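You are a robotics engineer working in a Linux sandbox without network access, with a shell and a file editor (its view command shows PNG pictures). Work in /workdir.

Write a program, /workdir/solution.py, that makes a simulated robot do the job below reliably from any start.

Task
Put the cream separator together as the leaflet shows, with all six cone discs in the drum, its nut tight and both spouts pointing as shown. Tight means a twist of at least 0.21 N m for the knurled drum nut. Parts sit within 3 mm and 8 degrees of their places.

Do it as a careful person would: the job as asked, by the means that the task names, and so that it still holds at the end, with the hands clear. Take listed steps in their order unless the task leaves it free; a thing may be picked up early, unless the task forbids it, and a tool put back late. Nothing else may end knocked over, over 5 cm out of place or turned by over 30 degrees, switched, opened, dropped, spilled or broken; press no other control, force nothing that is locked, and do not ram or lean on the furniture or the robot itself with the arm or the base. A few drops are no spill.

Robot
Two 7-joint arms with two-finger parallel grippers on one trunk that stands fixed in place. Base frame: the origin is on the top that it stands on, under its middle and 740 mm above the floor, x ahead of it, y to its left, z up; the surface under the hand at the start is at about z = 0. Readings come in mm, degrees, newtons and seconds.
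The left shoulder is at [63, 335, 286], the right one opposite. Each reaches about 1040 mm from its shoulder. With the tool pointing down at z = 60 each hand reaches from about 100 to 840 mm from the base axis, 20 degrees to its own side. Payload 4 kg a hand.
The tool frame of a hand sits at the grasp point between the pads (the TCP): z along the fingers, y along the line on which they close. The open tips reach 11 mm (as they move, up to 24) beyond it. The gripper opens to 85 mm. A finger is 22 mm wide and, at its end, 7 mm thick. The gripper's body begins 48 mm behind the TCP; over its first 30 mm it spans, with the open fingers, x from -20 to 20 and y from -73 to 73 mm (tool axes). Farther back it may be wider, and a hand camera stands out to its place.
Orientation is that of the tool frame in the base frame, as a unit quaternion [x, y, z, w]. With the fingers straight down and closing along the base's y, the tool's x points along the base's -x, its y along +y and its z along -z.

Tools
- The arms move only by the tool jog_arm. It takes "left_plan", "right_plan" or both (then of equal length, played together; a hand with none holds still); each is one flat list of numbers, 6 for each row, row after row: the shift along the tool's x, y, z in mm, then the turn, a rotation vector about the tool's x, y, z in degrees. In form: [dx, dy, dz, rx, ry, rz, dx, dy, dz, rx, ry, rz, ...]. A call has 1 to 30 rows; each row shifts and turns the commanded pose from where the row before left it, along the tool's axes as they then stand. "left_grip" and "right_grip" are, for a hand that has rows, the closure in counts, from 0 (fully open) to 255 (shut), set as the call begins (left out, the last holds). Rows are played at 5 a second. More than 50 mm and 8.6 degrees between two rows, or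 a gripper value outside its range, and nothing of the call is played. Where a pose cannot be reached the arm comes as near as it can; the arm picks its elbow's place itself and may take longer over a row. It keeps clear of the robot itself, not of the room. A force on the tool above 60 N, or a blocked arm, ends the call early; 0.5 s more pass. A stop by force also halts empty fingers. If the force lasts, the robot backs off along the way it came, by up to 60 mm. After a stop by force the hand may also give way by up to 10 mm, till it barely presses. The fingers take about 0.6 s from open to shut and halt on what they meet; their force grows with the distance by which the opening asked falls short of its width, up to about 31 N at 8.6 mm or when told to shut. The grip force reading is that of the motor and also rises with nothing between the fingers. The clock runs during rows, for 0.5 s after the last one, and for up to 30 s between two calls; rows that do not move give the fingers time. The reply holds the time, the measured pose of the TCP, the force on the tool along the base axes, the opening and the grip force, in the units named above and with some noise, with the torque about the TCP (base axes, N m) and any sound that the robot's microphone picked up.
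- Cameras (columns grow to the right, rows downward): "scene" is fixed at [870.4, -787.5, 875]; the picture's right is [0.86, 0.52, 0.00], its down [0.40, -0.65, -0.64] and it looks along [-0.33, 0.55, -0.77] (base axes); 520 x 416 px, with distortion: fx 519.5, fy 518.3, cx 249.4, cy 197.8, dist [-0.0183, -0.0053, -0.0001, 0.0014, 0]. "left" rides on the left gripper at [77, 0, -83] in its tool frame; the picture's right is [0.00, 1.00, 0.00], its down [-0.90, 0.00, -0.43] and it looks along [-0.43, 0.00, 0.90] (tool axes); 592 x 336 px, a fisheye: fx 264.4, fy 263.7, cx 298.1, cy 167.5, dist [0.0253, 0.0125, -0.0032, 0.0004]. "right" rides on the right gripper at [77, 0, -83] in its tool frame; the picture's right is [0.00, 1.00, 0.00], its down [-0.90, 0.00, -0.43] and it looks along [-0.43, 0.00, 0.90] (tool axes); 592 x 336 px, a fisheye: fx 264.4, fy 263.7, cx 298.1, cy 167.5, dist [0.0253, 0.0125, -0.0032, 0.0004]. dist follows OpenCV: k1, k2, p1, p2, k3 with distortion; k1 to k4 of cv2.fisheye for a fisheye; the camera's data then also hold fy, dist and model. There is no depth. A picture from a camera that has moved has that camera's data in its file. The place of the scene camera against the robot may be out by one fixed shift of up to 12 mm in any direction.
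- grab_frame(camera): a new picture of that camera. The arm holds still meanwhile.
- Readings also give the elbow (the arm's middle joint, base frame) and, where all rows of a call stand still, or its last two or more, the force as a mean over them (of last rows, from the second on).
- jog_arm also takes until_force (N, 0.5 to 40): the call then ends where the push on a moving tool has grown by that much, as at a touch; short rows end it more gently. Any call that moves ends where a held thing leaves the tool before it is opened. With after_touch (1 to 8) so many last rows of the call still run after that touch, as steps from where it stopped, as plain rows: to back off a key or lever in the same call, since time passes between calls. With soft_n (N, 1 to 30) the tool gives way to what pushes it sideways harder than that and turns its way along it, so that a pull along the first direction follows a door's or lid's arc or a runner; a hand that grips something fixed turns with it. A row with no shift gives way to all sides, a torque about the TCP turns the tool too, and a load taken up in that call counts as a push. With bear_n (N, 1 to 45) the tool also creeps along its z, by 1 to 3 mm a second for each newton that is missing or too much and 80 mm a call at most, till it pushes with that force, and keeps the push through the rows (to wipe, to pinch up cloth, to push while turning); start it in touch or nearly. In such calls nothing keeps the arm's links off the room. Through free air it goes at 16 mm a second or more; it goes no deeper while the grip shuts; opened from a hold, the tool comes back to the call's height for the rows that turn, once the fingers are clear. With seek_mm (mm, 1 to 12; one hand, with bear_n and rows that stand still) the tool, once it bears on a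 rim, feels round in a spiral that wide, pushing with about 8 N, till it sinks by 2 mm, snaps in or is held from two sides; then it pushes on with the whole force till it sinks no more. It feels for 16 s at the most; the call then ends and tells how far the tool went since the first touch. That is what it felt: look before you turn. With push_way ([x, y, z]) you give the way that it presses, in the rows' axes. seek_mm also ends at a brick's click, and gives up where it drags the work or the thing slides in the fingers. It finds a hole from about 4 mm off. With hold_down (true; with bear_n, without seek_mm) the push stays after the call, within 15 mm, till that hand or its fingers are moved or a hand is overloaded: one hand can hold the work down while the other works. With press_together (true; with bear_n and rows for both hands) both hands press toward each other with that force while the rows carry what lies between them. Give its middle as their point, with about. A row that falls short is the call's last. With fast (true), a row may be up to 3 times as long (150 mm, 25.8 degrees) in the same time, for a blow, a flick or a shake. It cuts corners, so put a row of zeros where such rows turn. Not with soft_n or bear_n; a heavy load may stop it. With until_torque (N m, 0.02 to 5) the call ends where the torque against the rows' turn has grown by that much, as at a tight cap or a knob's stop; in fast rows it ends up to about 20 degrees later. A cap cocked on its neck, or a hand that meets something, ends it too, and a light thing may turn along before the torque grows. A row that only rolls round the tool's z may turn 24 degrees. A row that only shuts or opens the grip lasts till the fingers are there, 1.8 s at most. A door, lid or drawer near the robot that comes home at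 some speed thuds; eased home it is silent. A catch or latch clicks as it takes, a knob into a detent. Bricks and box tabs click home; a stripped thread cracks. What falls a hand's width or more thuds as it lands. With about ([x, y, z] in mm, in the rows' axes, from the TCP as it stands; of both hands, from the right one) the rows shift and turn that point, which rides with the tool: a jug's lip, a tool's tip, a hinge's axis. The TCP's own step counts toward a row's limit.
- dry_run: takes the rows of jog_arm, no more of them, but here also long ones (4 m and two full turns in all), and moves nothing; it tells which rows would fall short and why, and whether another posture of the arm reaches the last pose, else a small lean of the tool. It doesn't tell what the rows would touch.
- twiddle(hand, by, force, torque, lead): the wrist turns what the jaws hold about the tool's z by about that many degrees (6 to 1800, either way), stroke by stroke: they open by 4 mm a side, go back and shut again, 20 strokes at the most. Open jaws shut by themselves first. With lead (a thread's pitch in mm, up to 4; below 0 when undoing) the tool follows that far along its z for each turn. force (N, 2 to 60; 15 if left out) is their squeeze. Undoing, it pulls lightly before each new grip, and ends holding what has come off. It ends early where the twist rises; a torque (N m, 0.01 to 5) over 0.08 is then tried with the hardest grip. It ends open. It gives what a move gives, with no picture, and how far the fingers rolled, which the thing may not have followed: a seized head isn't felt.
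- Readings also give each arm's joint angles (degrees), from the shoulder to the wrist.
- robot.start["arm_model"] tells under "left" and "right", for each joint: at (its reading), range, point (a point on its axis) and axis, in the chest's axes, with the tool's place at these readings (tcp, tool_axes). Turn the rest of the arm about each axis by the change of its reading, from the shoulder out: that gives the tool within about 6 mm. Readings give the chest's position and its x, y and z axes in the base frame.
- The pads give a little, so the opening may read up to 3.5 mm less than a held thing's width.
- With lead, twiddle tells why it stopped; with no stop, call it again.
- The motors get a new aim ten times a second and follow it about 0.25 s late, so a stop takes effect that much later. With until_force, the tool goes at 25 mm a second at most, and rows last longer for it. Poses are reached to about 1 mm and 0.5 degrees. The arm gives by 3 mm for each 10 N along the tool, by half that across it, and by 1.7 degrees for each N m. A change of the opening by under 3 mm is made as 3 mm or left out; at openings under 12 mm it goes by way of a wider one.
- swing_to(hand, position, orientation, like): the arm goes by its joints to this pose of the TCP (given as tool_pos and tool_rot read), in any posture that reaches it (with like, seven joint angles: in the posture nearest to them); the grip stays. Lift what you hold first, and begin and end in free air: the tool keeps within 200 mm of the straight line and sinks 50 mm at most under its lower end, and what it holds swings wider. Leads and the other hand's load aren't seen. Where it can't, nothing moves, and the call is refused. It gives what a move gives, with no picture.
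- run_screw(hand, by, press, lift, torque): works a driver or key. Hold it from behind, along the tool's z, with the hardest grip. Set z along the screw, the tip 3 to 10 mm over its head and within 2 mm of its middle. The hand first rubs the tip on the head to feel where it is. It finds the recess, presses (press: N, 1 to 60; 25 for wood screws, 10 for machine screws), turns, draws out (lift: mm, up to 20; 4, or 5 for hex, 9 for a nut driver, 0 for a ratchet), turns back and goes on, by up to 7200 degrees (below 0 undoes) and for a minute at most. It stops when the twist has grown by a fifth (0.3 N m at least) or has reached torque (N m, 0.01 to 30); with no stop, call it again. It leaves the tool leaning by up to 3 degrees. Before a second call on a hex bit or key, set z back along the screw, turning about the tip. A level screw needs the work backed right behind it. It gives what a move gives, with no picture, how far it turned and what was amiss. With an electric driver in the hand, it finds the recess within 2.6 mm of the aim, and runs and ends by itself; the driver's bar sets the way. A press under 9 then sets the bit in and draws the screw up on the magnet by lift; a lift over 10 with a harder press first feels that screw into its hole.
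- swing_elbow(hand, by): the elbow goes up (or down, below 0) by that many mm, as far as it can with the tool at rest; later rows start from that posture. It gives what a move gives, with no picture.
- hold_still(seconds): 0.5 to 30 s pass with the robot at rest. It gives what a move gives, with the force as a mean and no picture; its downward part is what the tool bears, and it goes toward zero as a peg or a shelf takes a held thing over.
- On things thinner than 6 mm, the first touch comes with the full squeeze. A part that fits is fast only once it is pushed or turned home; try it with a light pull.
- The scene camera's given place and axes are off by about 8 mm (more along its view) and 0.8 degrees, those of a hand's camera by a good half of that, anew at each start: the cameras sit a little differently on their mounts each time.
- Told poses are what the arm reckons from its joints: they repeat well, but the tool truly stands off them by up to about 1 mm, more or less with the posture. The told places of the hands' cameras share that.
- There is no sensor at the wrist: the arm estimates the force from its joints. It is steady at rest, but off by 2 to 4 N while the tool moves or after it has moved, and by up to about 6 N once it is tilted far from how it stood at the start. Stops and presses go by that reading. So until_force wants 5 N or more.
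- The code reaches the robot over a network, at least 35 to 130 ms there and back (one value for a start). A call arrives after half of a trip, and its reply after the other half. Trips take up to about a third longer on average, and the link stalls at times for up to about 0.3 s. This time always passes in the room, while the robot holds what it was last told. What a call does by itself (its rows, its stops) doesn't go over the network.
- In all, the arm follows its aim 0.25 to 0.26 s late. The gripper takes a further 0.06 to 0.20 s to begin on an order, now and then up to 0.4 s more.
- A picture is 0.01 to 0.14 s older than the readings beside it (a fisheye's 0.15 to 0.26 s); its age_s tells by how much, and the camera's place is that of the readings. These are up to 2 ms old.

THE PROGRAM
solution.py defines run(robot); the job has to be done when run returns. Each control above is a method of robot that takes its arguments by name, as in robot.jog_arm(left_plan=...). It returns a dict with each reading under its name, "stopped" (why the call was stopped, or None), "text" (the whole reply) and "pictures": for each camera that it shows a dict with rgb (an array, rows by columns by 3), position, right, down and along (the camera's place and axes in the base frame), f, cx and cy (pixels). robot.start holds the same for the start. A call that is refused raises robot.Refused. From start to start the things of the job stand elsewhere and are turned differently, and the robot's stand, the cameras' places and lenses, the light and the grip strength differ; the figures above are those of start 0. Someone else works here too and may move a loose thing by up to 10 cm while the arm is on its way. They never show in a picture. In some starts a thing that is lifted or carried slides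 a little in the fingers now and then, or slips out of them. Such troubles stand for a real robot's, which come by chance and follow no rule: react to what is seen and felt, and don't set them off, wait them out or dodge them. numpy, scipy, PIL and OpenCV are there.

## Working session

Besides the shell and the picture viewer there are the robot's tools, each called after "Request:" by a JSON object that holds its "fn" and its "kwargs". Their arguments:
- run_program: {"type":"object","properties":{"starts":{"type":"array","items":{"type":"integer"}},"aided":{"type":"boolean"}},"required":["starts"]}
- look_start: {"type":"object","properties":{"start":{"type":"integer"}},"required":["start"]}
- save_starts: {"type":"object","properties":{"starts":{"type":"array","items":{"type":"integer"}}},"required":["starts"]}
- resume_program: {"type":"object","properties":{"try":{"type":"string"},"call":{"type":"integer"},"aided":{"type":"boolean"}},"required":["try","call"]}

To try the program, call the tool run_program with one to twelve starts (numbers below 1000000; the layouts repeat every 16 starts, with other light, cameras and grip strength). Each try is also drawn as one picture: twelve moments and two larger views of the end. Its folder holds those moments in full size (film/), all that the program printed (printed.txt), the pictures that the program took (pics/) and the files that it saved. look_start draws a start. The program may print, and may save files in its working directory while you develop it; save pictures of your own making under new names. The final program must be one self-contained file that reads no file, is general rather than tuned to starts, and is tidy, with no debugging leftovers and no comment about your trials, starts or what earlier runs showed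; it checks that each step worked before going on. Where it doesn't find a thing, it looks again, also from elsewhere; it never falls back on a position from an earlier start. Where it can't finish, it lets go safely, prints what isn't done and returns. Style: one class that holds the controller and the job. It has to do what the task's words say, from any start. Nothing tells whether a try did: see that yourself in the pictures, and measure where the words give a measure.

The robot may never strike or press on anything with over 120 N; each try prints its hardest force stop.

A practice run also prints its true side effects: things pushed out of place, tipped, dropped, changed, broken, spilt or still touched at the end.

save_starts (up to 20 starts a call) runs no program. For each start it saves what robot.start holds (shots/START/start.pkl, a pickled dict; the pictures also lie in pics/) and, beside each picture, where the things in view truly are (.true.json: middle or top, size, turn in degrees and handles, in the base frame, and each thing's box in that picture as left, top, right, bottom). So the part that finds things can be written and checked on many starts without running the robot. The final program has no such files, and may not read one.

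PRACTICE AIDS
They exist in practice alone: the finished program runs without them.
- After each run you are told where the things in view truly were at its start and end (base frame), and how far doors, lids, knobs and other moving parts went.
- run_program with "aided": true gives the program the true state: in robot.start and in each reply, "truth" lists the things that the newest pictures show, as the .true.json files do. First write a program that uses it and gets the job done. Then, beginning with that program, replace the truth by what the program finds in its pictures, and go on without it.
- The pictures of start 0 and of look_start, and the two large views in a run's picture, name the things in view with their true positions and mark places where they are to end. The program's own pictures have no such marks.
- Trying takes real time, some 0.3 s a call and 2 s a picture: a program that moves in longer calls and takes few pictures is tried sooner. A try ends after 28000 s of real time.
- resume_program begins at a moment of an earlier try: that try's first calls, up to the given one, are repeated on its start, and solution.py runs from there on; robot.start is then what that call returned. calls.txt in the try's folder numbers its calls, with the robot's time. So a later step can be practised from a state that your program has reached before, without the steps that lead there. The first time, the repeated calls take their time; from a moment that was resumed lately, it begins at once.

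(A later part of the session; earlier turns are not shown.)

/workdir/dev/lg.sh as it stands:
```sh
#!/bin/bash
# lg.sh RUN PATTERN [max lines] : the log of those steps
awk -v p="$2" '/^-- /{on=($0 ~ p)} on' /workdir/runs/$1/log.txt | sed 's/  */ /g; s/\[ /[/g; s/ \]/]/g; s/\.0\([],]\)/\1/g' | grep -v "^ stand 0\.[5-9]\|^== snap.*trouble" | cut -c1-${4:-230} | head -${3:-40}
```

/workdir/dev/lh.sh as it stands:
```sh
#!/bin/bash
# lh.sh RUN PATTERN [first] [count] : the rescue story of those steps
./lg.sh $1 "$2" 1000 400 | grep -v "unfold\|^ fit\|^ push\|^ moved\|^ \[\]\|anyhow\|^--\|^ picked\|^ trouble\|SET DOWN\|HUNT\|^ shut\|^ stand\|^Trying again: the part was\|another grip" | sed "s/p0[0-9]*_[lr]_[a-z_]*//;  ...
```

```bash
cd /workdir/dev; ./lg.sh 053_start147 "tap" 30 200; grep "== snap" ../runs/053_start143/log.txt | tr '\n' ';' | sed 's/== snap//g'; echo; ./lh.sh 053_start142 "drum bottom" 1 12; ./lh.sh 053_start140 "tap" 1 40
```

```text
-- 5 tap
 plan right merit 49.9 wide 40 grip 21.6/77 lean 0 [442.5 -315.5 111.2] z[-0. -0.] yaw -2.3
 fit tap 0.76 [442.8 -315.4 9.8] z[0. 0.] yaw -2.3
 moved 0.3 loc p0160_r_tap []
 push short -0.1 off [1. 0.2 -0.1] F [0.7, 0.3, 2.8] n 162
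 shut 22.1
 picked r pos [442, -314.6, 144.2] open 22.1 40.6 q [12, 22, 13, 113, -6, 45, 1] elb -1 n 166
 DROP carry tap [493. -108. 279.]
Trying again: the part was dropped on purpose.
 trouble r pos [492.5, -108.6, 380.6] open 36.3 0.0 q [29, 23, 5, 62, -1, 93, 2] elb 0 n 168
 []
-- 5 tap
 HUNT [493. -108. 279.]
 anyhow e36 0.67 [490. -108. 305.] tilt 9
 examined 0.64 p0176_r_tap
 found [498.2 -109.5 248.2] z[-8.4 1.6] yaw 0.4 tilt 9 []
 check 0.58 [-1.1 0.1 0.6] z[1.7 6.1] yaw -0.1 misfit 5.1 p0180_r_tap []
 push short 0.3 off [-0.4 0. 0.3] F [1.2, 0, 1.4] n 182
Trying again: the tap was not quite in its place.
 trouble r pos [494.9, -108.4, 392.2] open 55.2 0.0 q [24, 25, -5, 58, 2, 96, 46] elb -1 n 185
 []
-- 5 tap
 check 0.56 [0.2 -0.1 -0.6] z[1.5 0.8] yaw -0.0 misfit 1.7 p0187_r_tap []
== snap 187 t=468.9 cpu=151 tap
The separator is put together.
 30 t=65.2 cpu=48 survey; 38 t=109.2 cpu=48 trouble; 78 t=208.2 cpu=72 crank; 89 t=228.2 cpu=72 trouble; 210 t=631.6 cpu=284 trouble; 218 t=644.1 cpu=285 drum bottom; 252 t=682.4 cpu=286 sealing ring; 260 t=695.4 cpu=286 trouble; 372 t=1077.5 cpu=459 trouble; 381 t=1094.3 cpu=459 drum hood; 391 t=1110.7 cpu=460 trouble; 471 t=1345.8 cpu=473 drum nut;
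 plan right 52 grip 16/57 lean 0 [625 -534 81] z[-0. -0.] y-15
 DROP carry drum bottom [604. -454. 65.]
 ['T[742, -622, 19] y35 t107 z[-30, 69]']
 ![151] heard: thud
 ![152] heard: thud
 examined 0.23 
 examined -0.05 
 examined -0.05 
 examined 0.03 
 examined 0.09 
 examined 0.24 
 examined 0.24 
 plan left 47 grip 21/77 lean 8 [423 -135 112] z[4. -6] y-59
 DROP carry tap [497. -26. 340.]
 examined 0.66 
 found [554 -29 269] z[-41 38] y54 tilt 97 []
 plan left -106 grip 9/26 lean 80 [534 -4. 286] z[2 -22] y-40
 held 0.33 d [-1 -1 -2] [-6. 4 -5] open 8  [] [554 -28 303]
 meeting right 32 grip 21 lean 8 tilts 65 31
 held 0.38 d [-4 -0 10] [-0 -32. 0] open 8  [] [441 5 390]
 offered l pos [424, 24, 420] open 8 19 q [17, -2, 6, 121, -80, 49, -44] elb -1 n 299
 taker r pos [377, 27, 537] open 39 0 q [53, 25, -29, 41, 46, 115, -90] elb -4 n 299
Trying again: the tap does not show to the other hand.
 ![300] right hand out of reach, approached as far as the arm can: row 3 (row 3: joint 6 at its end (1 is at the shoulder); short by 5 mm and 0 degrees)
 meeting right 27 grip 21 lean 24 tilts 67 36
 held 0.44 d [-4 -0 6] [-0. -23 0.] open 8  [] [457 -15 391]
 offered l pos [434, 9, 418] open 8 19 q [20, -3, 2, 125, -92, 38, -29] elb 0 n 307
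 taker r pos [370, 27, 519] open 39 0 q [71, 12, 3, 63, 31, 92, 27] elb 1 n 307
Trying again: the tap does not show to the other hand.
 NO MEETING
 plan left 38 grip 21/77 lean 8 [399 24 102] z[7 2] y-160
 place [400. 25. 0.] z[0. 0.] y-160 tilt 0 tool [392 24 43] z[27 -4.] y160
 examined 0.60 
 examined 0.31 
 examined 0.56 
 examined 0.24 
 examined 0.28 
 examined 0.22 
 examined 0.16 
 examined 0.15 
 found [372 29 4] z[51 -22] y39 tilt 78 []
 plan right -85 grip 9/52 lean 100 [413 13 31] z[16 -15] y157
 held 0.35 d [0 -0 0] [-0 -0 -0] open 8  [] [374. 28 35]
 meeting left 40 grip 21 lean 8 tilts 57 57
 held 0.40 d [-0 -0 0] [-0. -0 -0] open 8  [] [446 -52 404]
 offered r pos [423, -23, 441] open 8 20 q [24, -7, 4, 114, -57, 39, -63] elb -1 n 420
 taker l pos [388, 72, 490] open 39 0 q [-39, -19, -30, 111, -66, 71, -5] elb -9 n 420
 offered 0.40 d [-0 0 -0] [0 -0. 0]  [] [429. -7. 434]
 held 0.50 d [-2 0 -0] [-0 -2 -0.] open 21  [] [443 -53 404]
 handed l pos [414, 28, 459] open 21 19 q [-38, -13, -43, 112, -68, 55, -5] elb -8 n 428
 held 0.43 d [0 -0 0] [0. -0. 0.] open 21  [] [527. 16. 277]
 ![432] stopped in row 6 (left hand): touch
```

View /workdir/runs/053_start147/film.png

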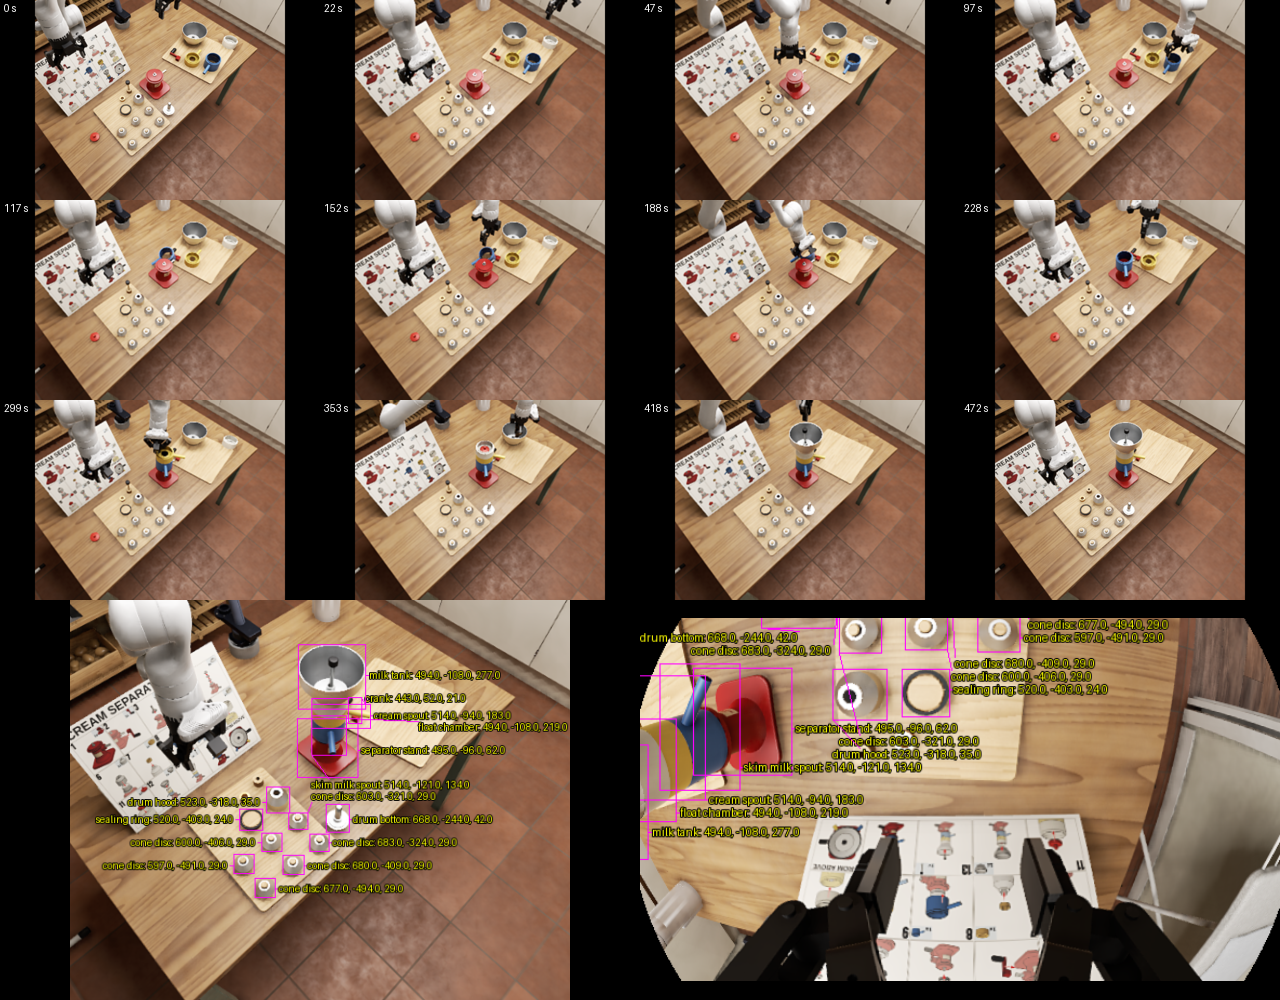

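```bash
cd /workdir/dev; mkdir -p old/c14; cp p*.py x_debug.py old/c14/; wc -l p*.py; cat p1_geom.py p2_shapes.py
```

```text
   234 p1_geom.py
    78 p2_shapes.py
   178 p3_vision.py
   272 p3b_search.py
   101 p3c_fallen.py
   151 p4_arm.py
  1223 p5_job.py
     8 pc.py
    35 prof.py
    15 pt.py
    33 pv.py
  2328 total
"""Assembles the cream separator from its loose parts, in the leaflet's order.

Every part is described as a few solids. The hand cameras find a part by matching the outline
of those solids to the edges in their pictures: on the table, in the hand and in its place.
Lengths are in mm, angles in degrees, poses are 4 x 4 matrices in the base frame.
"""
import contextlib
import functools
import itertools
from types import SimpleNamespace

import cv2
import numpy as np
from scipy.spatial.transform import Rotation

X, Y, Z = np.eye(3)


# ---------------------------------------------------------------------------------- geometry

def dot(a, b):
    return np.einsum('...i,...i->...', a, b)


def norm(v):
    return np.sqrt(dot(v, v))


def unit(v):
    return v / (norm(v)[..., None] + 1e-12)


def wrap(angle):
    return (angle + 180) % 360 - 180


def heading(angle):
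    return np.array([np.cos(np.radians(angle)), np.sin(np.radians(angle)), 0.0])


def bearing(v):
    return np.degrees(np.arctan2(v[1], v[0]))


def angle_between(a, b):
    return np.degrees(np.arctan2(norm(np.cross(a, b)), np.dot(a, b)))


def shift(*offset):
    pose = np.eye(4)
    pose[:3, 3] = np.ravel(offset)
    return pose


def turn(vector, about=(0, 0, 0)):
    """The turn by a rotation vector about a point."""
    pose = np.eye(4)
    pose[:3, :3] = Rotation.from_rotvec(np.array(vector, float), degrees=True).as_matrix()
    pose[:3, 3] = about - pose[:3, :3] @ about
    return pose


def rotation_vector(pose):
    return Rotation.from_matrix(pose[:3, :3]).as_rotvec(degrees=True)


def swing(a, b):
    """The rotation vector of the shortest turn that takes direction a to direction b."""
    normal = np.cross(a, b)
    if norm(normal) < 1e-9:
        normal = np.cross(a, X if abs(a[0]) < 0.9 else Y)
    return unit(normal) * angle_between(a, b)


def inverse(pose):
    return np.linalg.inv(pose)


def apply(pose, points):
    return np.asarray(points, float) @ pose[:3, :3].T + pose[:3, 3]


def tilt_of(pose):
    return angle_between(pose[:3, 2], Z)


def grid(*ranges):
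    """All offsets within these (extent, step) ranges along x, y and z."""
    axes = [np.arange(-(extent // step), extent // step + 1) * step for extent, step in ranges]
    return np.stack(np.meshgrid(*axes), -1).reshape(-1, 3).astype(float)


def pointing_down(yaw):
    """The tool's attitude with the fingers down and the camera on the side of that bearing."""
    return turn(Z * yaw) @ turn(X * 180)


# ---------------------------------------------------------------------------------- solids

def solid(paint, profile, core=(0, 0), at=(0, 0, 0), axis=Z):
    """A closed profile of (radius, height) points, swept round an axis or round a rectangle."""
    profile, core = np.array(profile, float), np.array(core, float)
    pose = shift(at) @ turn(swing(Z, unit(np.array(axis, float))))
    radius = profile[:, 0].max()
    per_quarter = int(np.clip(radius / 2, 2 if core.any() else 4, 16))
    spine, outward = [], []
    for quarter in range(4):
        corner, after = (core * np.sign(heading(90 * q + 45)[:2]) for q in (quarter, quarter + 1))
        straight = int(np.ceil(norm(after - corner) / 4))
        for k in range(per_quarter):
            spine.append(corner)
            outward.append(heading(90 * (quarter + k / per_quarter)))
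        for k in range(straight + bool(straight)):
            spine.append(corner + (after - corner) * k / straight)
            outward.append(heading(90 * (quarter + 1)))
    spine, outward = np.pad(spine, ((0, 0), (0, 1))), np.array(outward)

    def sweep(radius_height):
        r, z = np.array(radius_height).T[:, :, None, None]
        return r * outward + z * Z

    sides = np.roll(profile, -1, axis=0) - profile
    normals = unit(sides)[:, ::-1] * (1, -1)
    before = np.roll(normals, 1, axis=0)
    sharp = ((normals * before).sum(1) < 0.9) & (profile[:, 0] > 0)
    skin = [(start + side * (k + 0.5) / n, normal)
            for start, side, normal in zip(profile, sides, normals)
            for n in [int(np.ceil(norm(side) / 3.5))] for k in range(n)
            if start[0] + abs(side[0]) > 0]
    skin_points, skin_normals = np.array(skin).transpose(1, 0, 2)

    lid = grid((core[0], 3), (core[1], 3), (0, 1)) + Z * profile[:, 1].max()
    cloud = (spine + sweep(skin_points)).reshape(-1, 3)
    low = profile[:, 1].min() - 1
    section = np.zeros((int(4 * (np.ptp(profile[:, 1]) + 2)) + 1, int(4 * radius) + 6), np.uint8)
    cv2.fillPoly(section, [np.round((profile - (0, low)) * 4).astype(np.int32)], 1)
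    section = cv2.erode(section, np.ones((5, 5), np.uint8), borderType=cv2.BORDER_REPLICATE)
    return SimpleNamespace(
        paint=paint, pose=pose, profile=profile, core=core, low=low, section=section.astype(bool),
        middle=apply(pose, Z * (low + 1 + np.ptp(profile[:, 1]) / 2)),
        size=np.hypot(radius + np.hypot(*core), np.ptp(profile[:, 1]) / 2),
        creases=spine + sweep(profile[sharp]), along=np.cross(Z, outward),
        faces=np.array([sweep(before[sharp]), sweep(normals[sharp])]),
        evenly=np.arange(len(spine)) % np.clip(radius // profile[sharp, :1], 1, 4) == 0,
        skin=spine + sweep(skin_points), normals=sweep(skin_normals),
        uphill=sweep(skin_normals[:, ::-1] * (-1, 1)),
        cloud=np.vstack([cloud, (spine + sweep(profile)).reshape(-1, 3), lid[:len(lid) * core.any()]]))


def rod(paint, radius, low, high, **where):
    return solid(paint, [(0, low), (radius, low), (radius, high), (0, high)], **where)


def block(paint, half_x, half_y, low, high, rounding=0.8, **where):
    return rod(paint, rounding, low, high, core=(half_x - rounding, half_y - rounding), **where)


def inside(piece, points):
    """Which points, in the solid's own frame, lie within it."""
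    across = np.maximum(np.abs(points[..., :2]) - piece.core, 0)
    rows = np.clip((points[..., 2] - piece.low) * 4 + 0.5, 0, len(piece.section) - 1)
    columns = np.minimum(np.hypot(across[..., 0], across[..., 1]) * 4 + 0.5,
                         piece.section.shape[1] - 1)
    return piece.section[rows.astype(int), columns.astype(int)]


def hidden(points, eye, bodies):
    """Which points lie behind one of the bodies, each a shape and its pose, seen from the eye."""
    covered = np.zeros(len(points), bool)
    rays = unit(eye - points)
    for shape, pose in bodies:
        for piece in shape:
            offset = apply(pose, piece.middle) - points
            abreast = dot(offset, rays)
            half_chord = np.sqrt(np.maximum(piece.size ** 2 - dot(offset, offset) + abreast ** 2, 0))
            near = np.flatnonzero((half_chord > 0) & (abreast + half_chord > 1) & ~covered)
            if len(near):
                steps = np.linspace(np.maximum(abreast - half_chord, 1)[near],
                                    (abreast + half_chord)[near], int(piece.size) + 8).T
                march = points[near, None] + steps[..., None] * rays[near, None]
                covered[near] = inside(piece, apply(inverse(pose @ piece.pose), march)).any(1)
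    return covered


def outline(shape, pose, eye, others=()):
    """Points and directions of the creases and silhouettes that the eye sees of a shape."""
    points, directions = [], []
    for piece in shape:
        frame = pose @ piece.pose
        local = apply(inverse(frame), eye)
        sight = local - piece.creases
        facing = (dot(sight, piece.faces) > 0).any(0) & piece.evenly
        found = [piece.creases[facing]]
        along = [np.broadcast_to(piece.along, piece.creases.shape)[facing]]
        side = dot(local - piece.skin, piece.normals)
        ring, k = np.nonzero(side * np.roll(side, -1, axis=1) < 0)
        after = (k + 1) % side.shape[1]
        share = (side[ring, k] / (side[ring, k] - side[ring, after]))[:, None]
        found.append(piece.skin[ring, k] * (1 - share) + piece.skin[ring, after] * share)
        along.append(piece.uphill[ring, k])
        points.append(apply(frame, np.vstack(found)))
        directions.append(np.vstack(along) @ frame[:3, :3].T)
    points, directions = np.vstack(points), np.vstack(directions)
    seen = ~hidden(points, eye, [(shape, pose), *others])
    return points[seen], directions[seen]


def merged(bodies):
    """Several bodies as one shape."""
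    return [SimpleNamespace(**{**vars(piece), 'pose': pose @ piece.pose, 'middle': apply(pose, piece.middle)})
            for shape, pose in bodies for piece in shape]


def skin_of(shape):
    return np.vstack([apply(piece.pose, piece.cloud) for piece in shape])


def gap(shape, pose, other):
    """The farthest that a point of a shape lies apart between two poses."""
    points = skin_of(shape)[::20]
    return norm(apply(pose, points) - apply(other, points)).max()


def raised(pose, height):
    return shift(Z * height) @ pose


def surface(piece, pose, count):
    """About so many points on a solid's surface, with their normals."""
    frame = pose @ piece.pose
    points, normals = piece.skin.reshape(-1, 3), piece.normals.reshape(-1, 3)
    chosen = np.random.default_rng(0).permutation(len(points))[:count]
    return apply(frame, points[chosen]), normals[chosen] @ frame[:3, :3].T


# ---------------------------------------------------------------------------------- the parts

def cup(paint, height, floor=()):
    """The wall that both spouts and the float chamber share: a skirt below and a lip on top."""
    return solid(paint, [(40.3, 0), (43.7, 0), (43.7, height - 6), (39.7, height - 6),
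                         (39.7, height - 1), (39.2, height - 0.4), (36.2, height - 0.4),
                         (36.2, height - 10), (40.3, height - 10), *floor])


def pipe(paint, height):
    return rod(paint, 7.9, 0, 59.5, at=(42, 0, height), axis=(1, 0, -0.18))


SHAPES = {
    'stand': [block('red', 59.5, 74.8, 2.5, 10, rounding=24),
              solid('red', [(0, 10), (44.7, 10), (35.5, 22), (33.5, 28), (32.5, 38), (32.5, 93.6),
                            (46, 93.6), (46, 99.6), (39.6, 99.6), (39.6, 104.4), (37.5, 106.5),
                            (0, 106.5)]),
              rod('pale', 9.1, 106.5, 111.7), block('pale', 3.8, 3.8, 111.7, 123.3),
              rod('red', 16, 28, 50, at=(0, 0, 74.4), axis=X),
              block('pale', 4.3, 4.3, 50, 81.8, at=(0, 0, 74.4), axis=X)],
    'crank': [block('red', 10.5, 10.5, 0, 24.7, rounding=1.3),
              block('red', 25.6, 6.8, 17, 24.8, at=(36.2, 0, 0)),
              solid('black', [(0, 24.8), (6.6, 24.8), (10.7, 31.5), (10.7, 63.8), (6.7, 69),
                              (0, 69)], at=(54, 0, 0))],
    'drum bottom': [solid('pale', [(0, 0), (15, 0), (15, 8), (29, 8), (29, 16), (11, 18),
                                   (11, 31.5), (8, 31.5), (8, 79.7), (6, 83), (0, 83)])],
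    'sealing ring': [solid('black', [(24, 0), (29, 0), (29, 4), (24, 4)])],
    'cone disc': [solid('pale', [(22, 0), (24, 0), (24, 1.8), (12.6, 16), (8.6, 16), (8.6, 13.5),
                                  (11, 13.5)])],
    'drum hood': [solid('pale', [(26, 0), (29.1, 0), (29.1, 28.8), (15.6, 45.3), (15.6, 49.2),
                                  (8.6, 49.2), (8.6, 45), (12, 45), (26, 27)])],
    'drum nut': [solid('yellow', [(8.3, 0), (14.1, 0), (14.1, 12), (8.3, 12)])],
    'skim milk spout': [cup('blue', 68), pipe('blue', 43.6)],
    'cream spout': [cup('yellow', 42, [(40.3, 14), (17.9, 27), (17.9, 25), (40.3, 12)]),
                    pipe('yellow', 20)],
    'float chamber': [cup('pale', 42, [(40.3, 11.7), (26.9, 11.7), (26.9, 16.7), (23, 16.7),
                                        (23, 11.7), (0, 11.7), (0, 9), (40.3, 9)])],
    'float': [solid('red', [(0, 0), (19, 0), (22, 2.6), (22, 10.8), (5.7, 12.4), (5.7, 27),
                            (4.5, 28), (0, 28)])],
    'milk tank': [solid('pale', [(40.3, 0), (43.6, 0), (43.6, 8.6), (66.5, 43.5), (70.3, 53),
                                  (74, 85), (70.6, 85), (67.2, 54), (63.5, 44.5), (42.1, 11.7),
                                  (0, 11.7), (0, 9), (40.3, 9)]),
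                  solid('pale', [(5.8, 11.7), (10, 11.7), (10, 29), (5.8, 29)])],
    'tap': [solid('black', [(0, 74.7), (7, 74.7), (10.8, 77.7), (10.8, 90.8), (8.8, 92.8),
                            (0, 92.8)]),
            rod('pale', 4.7, 0, 74.7)],
    'plinth': [rod('wood', 26.2, -12, 0)],
    'holder': [rod('wood', 14.2, 0, 22)],
    'peg': [solid('wood', [(0, -11), (14, -11), (14, 0), (7.5, 0), (7.5, 23), (0, 23)])],
    'rack': [block('wood', 160, 125, 0, 10, rounding=12)],
    'tray': [block('wood', 165, 155, 0, 10, rounding=12)],
    'leaflet': [block('pale', 160, 210, -1, 0, at=(-93, 0, 131), axis=(131, 0, 93))],
}
ON_RACK = [('rack', np.eye(4)),
           *((kind, shift(-40, 0, 22)) for kind in ('plinth', 'sealing ring')),
           *((kind, shift(-120, 85, 10)) for kind in ('holder', 'tap')),
           *((kind, shift(x, y, 21)) for x in (40, 120) for y in (85, 0, -85)
             for kind in ('peg', 'cone disc'))]
SHAPES['full rack'] = merged((SHAPES[kind], pose) for kind, pose in ON_RACK)
BOARDS, POSTS = ('rack', 'tray'), ('plinth', 'holder', 'peg')
FIXTURES = ('stand', 'full rack', 'tray', 'leaflet')


def tip_reach(opening):
    """How far the fingertips stand beyond the tool's centre point at this opening."""
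    return np.sqrt(57.15 ** 2 - (opening / 2 - 5) ** 2) - 32.5


PAD = block('black', 11, 3.35, -36.4, 0, rounding=0.3)
KNUCKLE = block('black', 20, 18, -70, -27)


def fingers(tool, opening, piece=PAD):
    """Both pads, or both knuckles, as bodies."""
    aside = opening / 2 + piece.core[1] + piece.profile[1, 0] + (0.3 if piece is PAD else 2)
    return [([piece], tool @ shift(0, side * aside, tip_reach(opening))) for side in (-1, 1)]
```

```bash
cd /workdir/dev; cat p3_vision.py
```

```text
# ---------------------------------------------------------------------------------- pictures

def project(view, points):
    local = apply(inverse(view.pose), points)
    k = view.distortion
    if view.fisheye:
        radius = norm(local[..., :2]) + 1e-9
        angle = np.arctan2(radius, local[..., 2])
        scale = angle * np.polyval([*k[::-1], 1], np.minimum(angle, 1.5) ** 2) / radius
    else:
        scale = 1 / np.maximum(local[..., 2], 1)
        squared = np.minimum((local[..., :2] ** 2).sum(-1) * scale ** 2, 1)
        scale = scale * np.polyval([k[4], k[1], k[0], 1], squared)
    return local[..., :2] * scale[..., None] * view.focal + view.centre


def in_picture(view, pixels, margin=3):
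    rows, columns = view.image.shape[:2]
    x, y = pixels[..., 0], pixels[..., 1]
    within = (x >= margin) & (y >= margin) & (x < columns - margin) & (y < rows - margin)
    return within & (norm(pixels - view.centre) < 290 - margin)


def sample(image, pixels):
    """The image's values at an array of pixels with two leading dimensions."""
    return cv2.remap(image, pixels.astype(np.float32), None, cv2.INTER_LINEAR,
                     borderMode=cv2.BORDER_REPLICATE)


def edge_strength(view, pixels, normals):
    """How clear an edge runs across the normals at these pixels: its contrast and 0 to 1."""
    gx, gy = (sample(gradient, pixels) for gradient in view.gradients)
    nx, ny = normals.T.astype(np.float32)[:, :, None, None]
    across = norm(gx * nx + gy * ny)
    excess = np.maximum(across - norm(gx * ny - gy * nx), 0) ** 2
    return across, excess / (excess + 6 ** 2)


def traced(view, shape, pose, others=()):
    """The visible outline: its points, their pixels, and the outline's normals in the picture."""
    points, directions = outline(shape, pose, view.pose[:3, 3], [*others, *view.hand_bodies])
    pixels = project(view, points)
    tangents = project(view, points + directions * 0.5) - pixels
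    keep = in_picture(view, pixels)
    return points[keep], pixels[keep], unit(tangents[keep])[:, ::-1] * (1, -1)


def edges_near(view, shape, pose, reach, others=()):
    """For each outline point, the edges within reach pixels to either side of it."""
    points, pixels, normals = traced(view, shape, pose, others)
    if not len(points):
        return None
    steps = np.arange(-reach - 0.5, reach + 0.6, 0.5)
    contrast, strength = edge_strength(view, pixels[:, None] + steps[:, None] * normals[:, None],
                                       normals)
    left, middle, right = contrast[:, :-2], contrast[:, 1:-1], contrast[:, 2:]
    peak = (middle > left) & (middle >= right)
    offsets = steps[1:-1] + peak * 0.25 * (right - left) / np.maximum(2 * middle - left - right, 1e-6)
    moved = project(view, points[:, None] + 0.1 * np.eye(3)) - pixels[:, None]
    return SimpleNamespace(points=points, offsets=offsets, strength=strength[:, 1:-1] * peak,
                           slope=10 * (moved * normals[:, None]).sum(2))


def motion_rows(edges, frame):
    """How each point's offset follows a small shift along a frame's axes and a turn about them."""
    turning = np.radians(np.cross(edges.points - frame[:3, 3], edges.slope))
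    return np.hstack([edges.slope @ frame[:3, :3], turning @ frame[:3, :3]])


def motion(step):
    return shift(step[:3]) @ turn(step[3:6])


def align(rows, edges, reach, spread, wanted):
    """The step that lays the outline on its edges, drawn toward wanted within spread."""
    offsets = np.vstack([e.offsets for e in edges])
    strength = np.vstack([e.strength for e in edges])
    prior = np.diag(1 / np.square(spread))
    step = np.zeros(rows.shape[1])
    for width in np.geomspace(max(reach / 2, 0.7), 0.7, 8):
        miss = offsets - (rows @ step)[:, None]
        weights = strength * np.exp(-0.5 * (miss / width) ** 2)
        total = weights.sum(1)
        aim = (weights * offsets).sum(1) / (total + 1e-9)
        weighted = rows.T * total / (total + 0.3) / (2 + width) ** 2
        step = np.linalg.solve(weighted @ rows + prior, weighted @ aim + prior @ wanted)
    support = (strength * np.exp(-0.5 * (offsets - (rows @ step)[:, None]) ** 2 / 0.8 ** 2)).max(1)
    return step, support


def refine(views, shape, pose, spread, others=(), reaches=(5, 3, 2), frame=None):
    """The pose that fits the views best, and the share of its outline that lies on edges.

    spread tells how far it is likely to be off: along the frame's x, y, z and about them.
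    """
    frame = shift(apply(pose, shape[0].middle)) if frame is None else frame
    within, moved, score = inverse(frame) @ pose, np.zeros(6), 0.0
    for reach in reaches:
        edges = [e for e in (edges_near(v, shape, pose, reach, others) for v in views) if e]
        if sum(len(e.points) for e in edges) < 15:
            return pose, 0.0
        rows = np.vstack([motion_rows(e, frame @ shift(moved[:3])) for e in edges])
        step, support = align(rows, edges, reach, spread, -moved)
        moved += step
        pose, score = frame @ motion(moved) @ within, support.mean()
    return pose, score


def slide(views, shape, pose, offsets, others=()):
    """How well the outline lies on edges when it is shifted by each of the offsets."""
    total, count = np.zeros(len(offsets)), 0
    for view in views:
        points, _, normals = traced(view, shape, pose, others)
        every = max(1, len(points) // 120)
        points, normals = points[::every], normals[::every]
        if len(points):
            pixels = project(view, points[:, None] + offsets)
            total += (edge_strength(view, pixels, normals)[1] * in_picture(view, pixels)).sum(0)
            count += len(points)
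    return total / max(count, 30)


CAMERA_PITCH = 25.5
MOUNT = shift(77, 0, -83) @ turn(-Y * CAMERA_PITCH) @ turn(Z * 90)


def make_view(picture, camera_pose, tool=None, opening=85):
    image = cv2.GaussianBlur(picture['rgb'].astype(np.float32), (0, 0), 0.7)
    return SimpleNamespace(
        wood=np.median(tones(image[60:190:4, 120:470:4]), axis=(0, 1)),
        image=image, pose=camera_pose, tool=tool, opening=opening,
        gradients=[cv2.Sobel(image, -1, dx, 1 - dx, scale=1 / 8) for dx in (1, 0)],
        focal=np.array([picture['f'], picture['fy']]), centre=np.array([picture['cx'], picture['cy']]),
        distortion=np.array(picture['dist']), fisheye=picture['model'] == 'fisheye',
        hand_bodies=[] if tool is None else fingers(tool, opening) + fingers(tool, opening, KNUCKLE))


def told_pose(picture):
    pose = shift(picture['position'])
    axes = np.array([picture['right'], picture['down'], picture['along']]).T
    pose[:3, :3] = Rotation.from_matrix(axes).as_matrix()
    return pose



def without_hand(view):
    return SimpleNamespace(**{**vars(view), 'hand_bodies': []})


def mount_from_pads(views):
    """The hand camera's mount, roughly: the finger pads are at known places in the tool."""
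    offsets = grid((9, 0.75), (9, 0.75), (20, 2))
    scores = sum(slide([without_hand(view)], *pad, offsets @ view.pose[:3, :3].T)
                 for view in views for pad in fingers(view.tool, view.opening))
    return MOUNT @ shift(-offsets[scores.argmax()])


def calibrate(views, stand, mount):
    """The hand camera's mount and the stand's pose, from views at several wrist angles."""
    spread = (3, 3, 6, 0.35, 0.35, 0.2, 20, 20, 0.3, 0.03, 0.03, 10)
    height = stand[2, 3]
    for reach in (5, 3, 2, 2):
        rows, edges = [], []
        for view in views:
            view.pose = view.tool @ mount
            sights = [(without_hand(view), *pad, 0) for pad in fingers(view.tool, view.opening)]
            for source, shape, pose, loose in [*sights, (view, SHAPES['stand'], stand, 1)]:
                found = edges_near(source, shape, pose, reach)
                if found:
                    edges.append(found)
                    rows.append(np.hstack([-motion_rows(found, view.pose),
                                           loose * motion_rows(found, stand)]))
        off = inverse(mount) @ MOUNT
        wanted = np.r_[off[:3, 3], rotation_vector(off), 0, 0, height - stand[2, 3], 0, 0, 0]
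        step, _ = align(np.vstack(rows), edges, reach, spread, wanted)
        mount, stand = mount @ motion(step[:6]), stand @ motion(step[6:])
    return mount, stand
```

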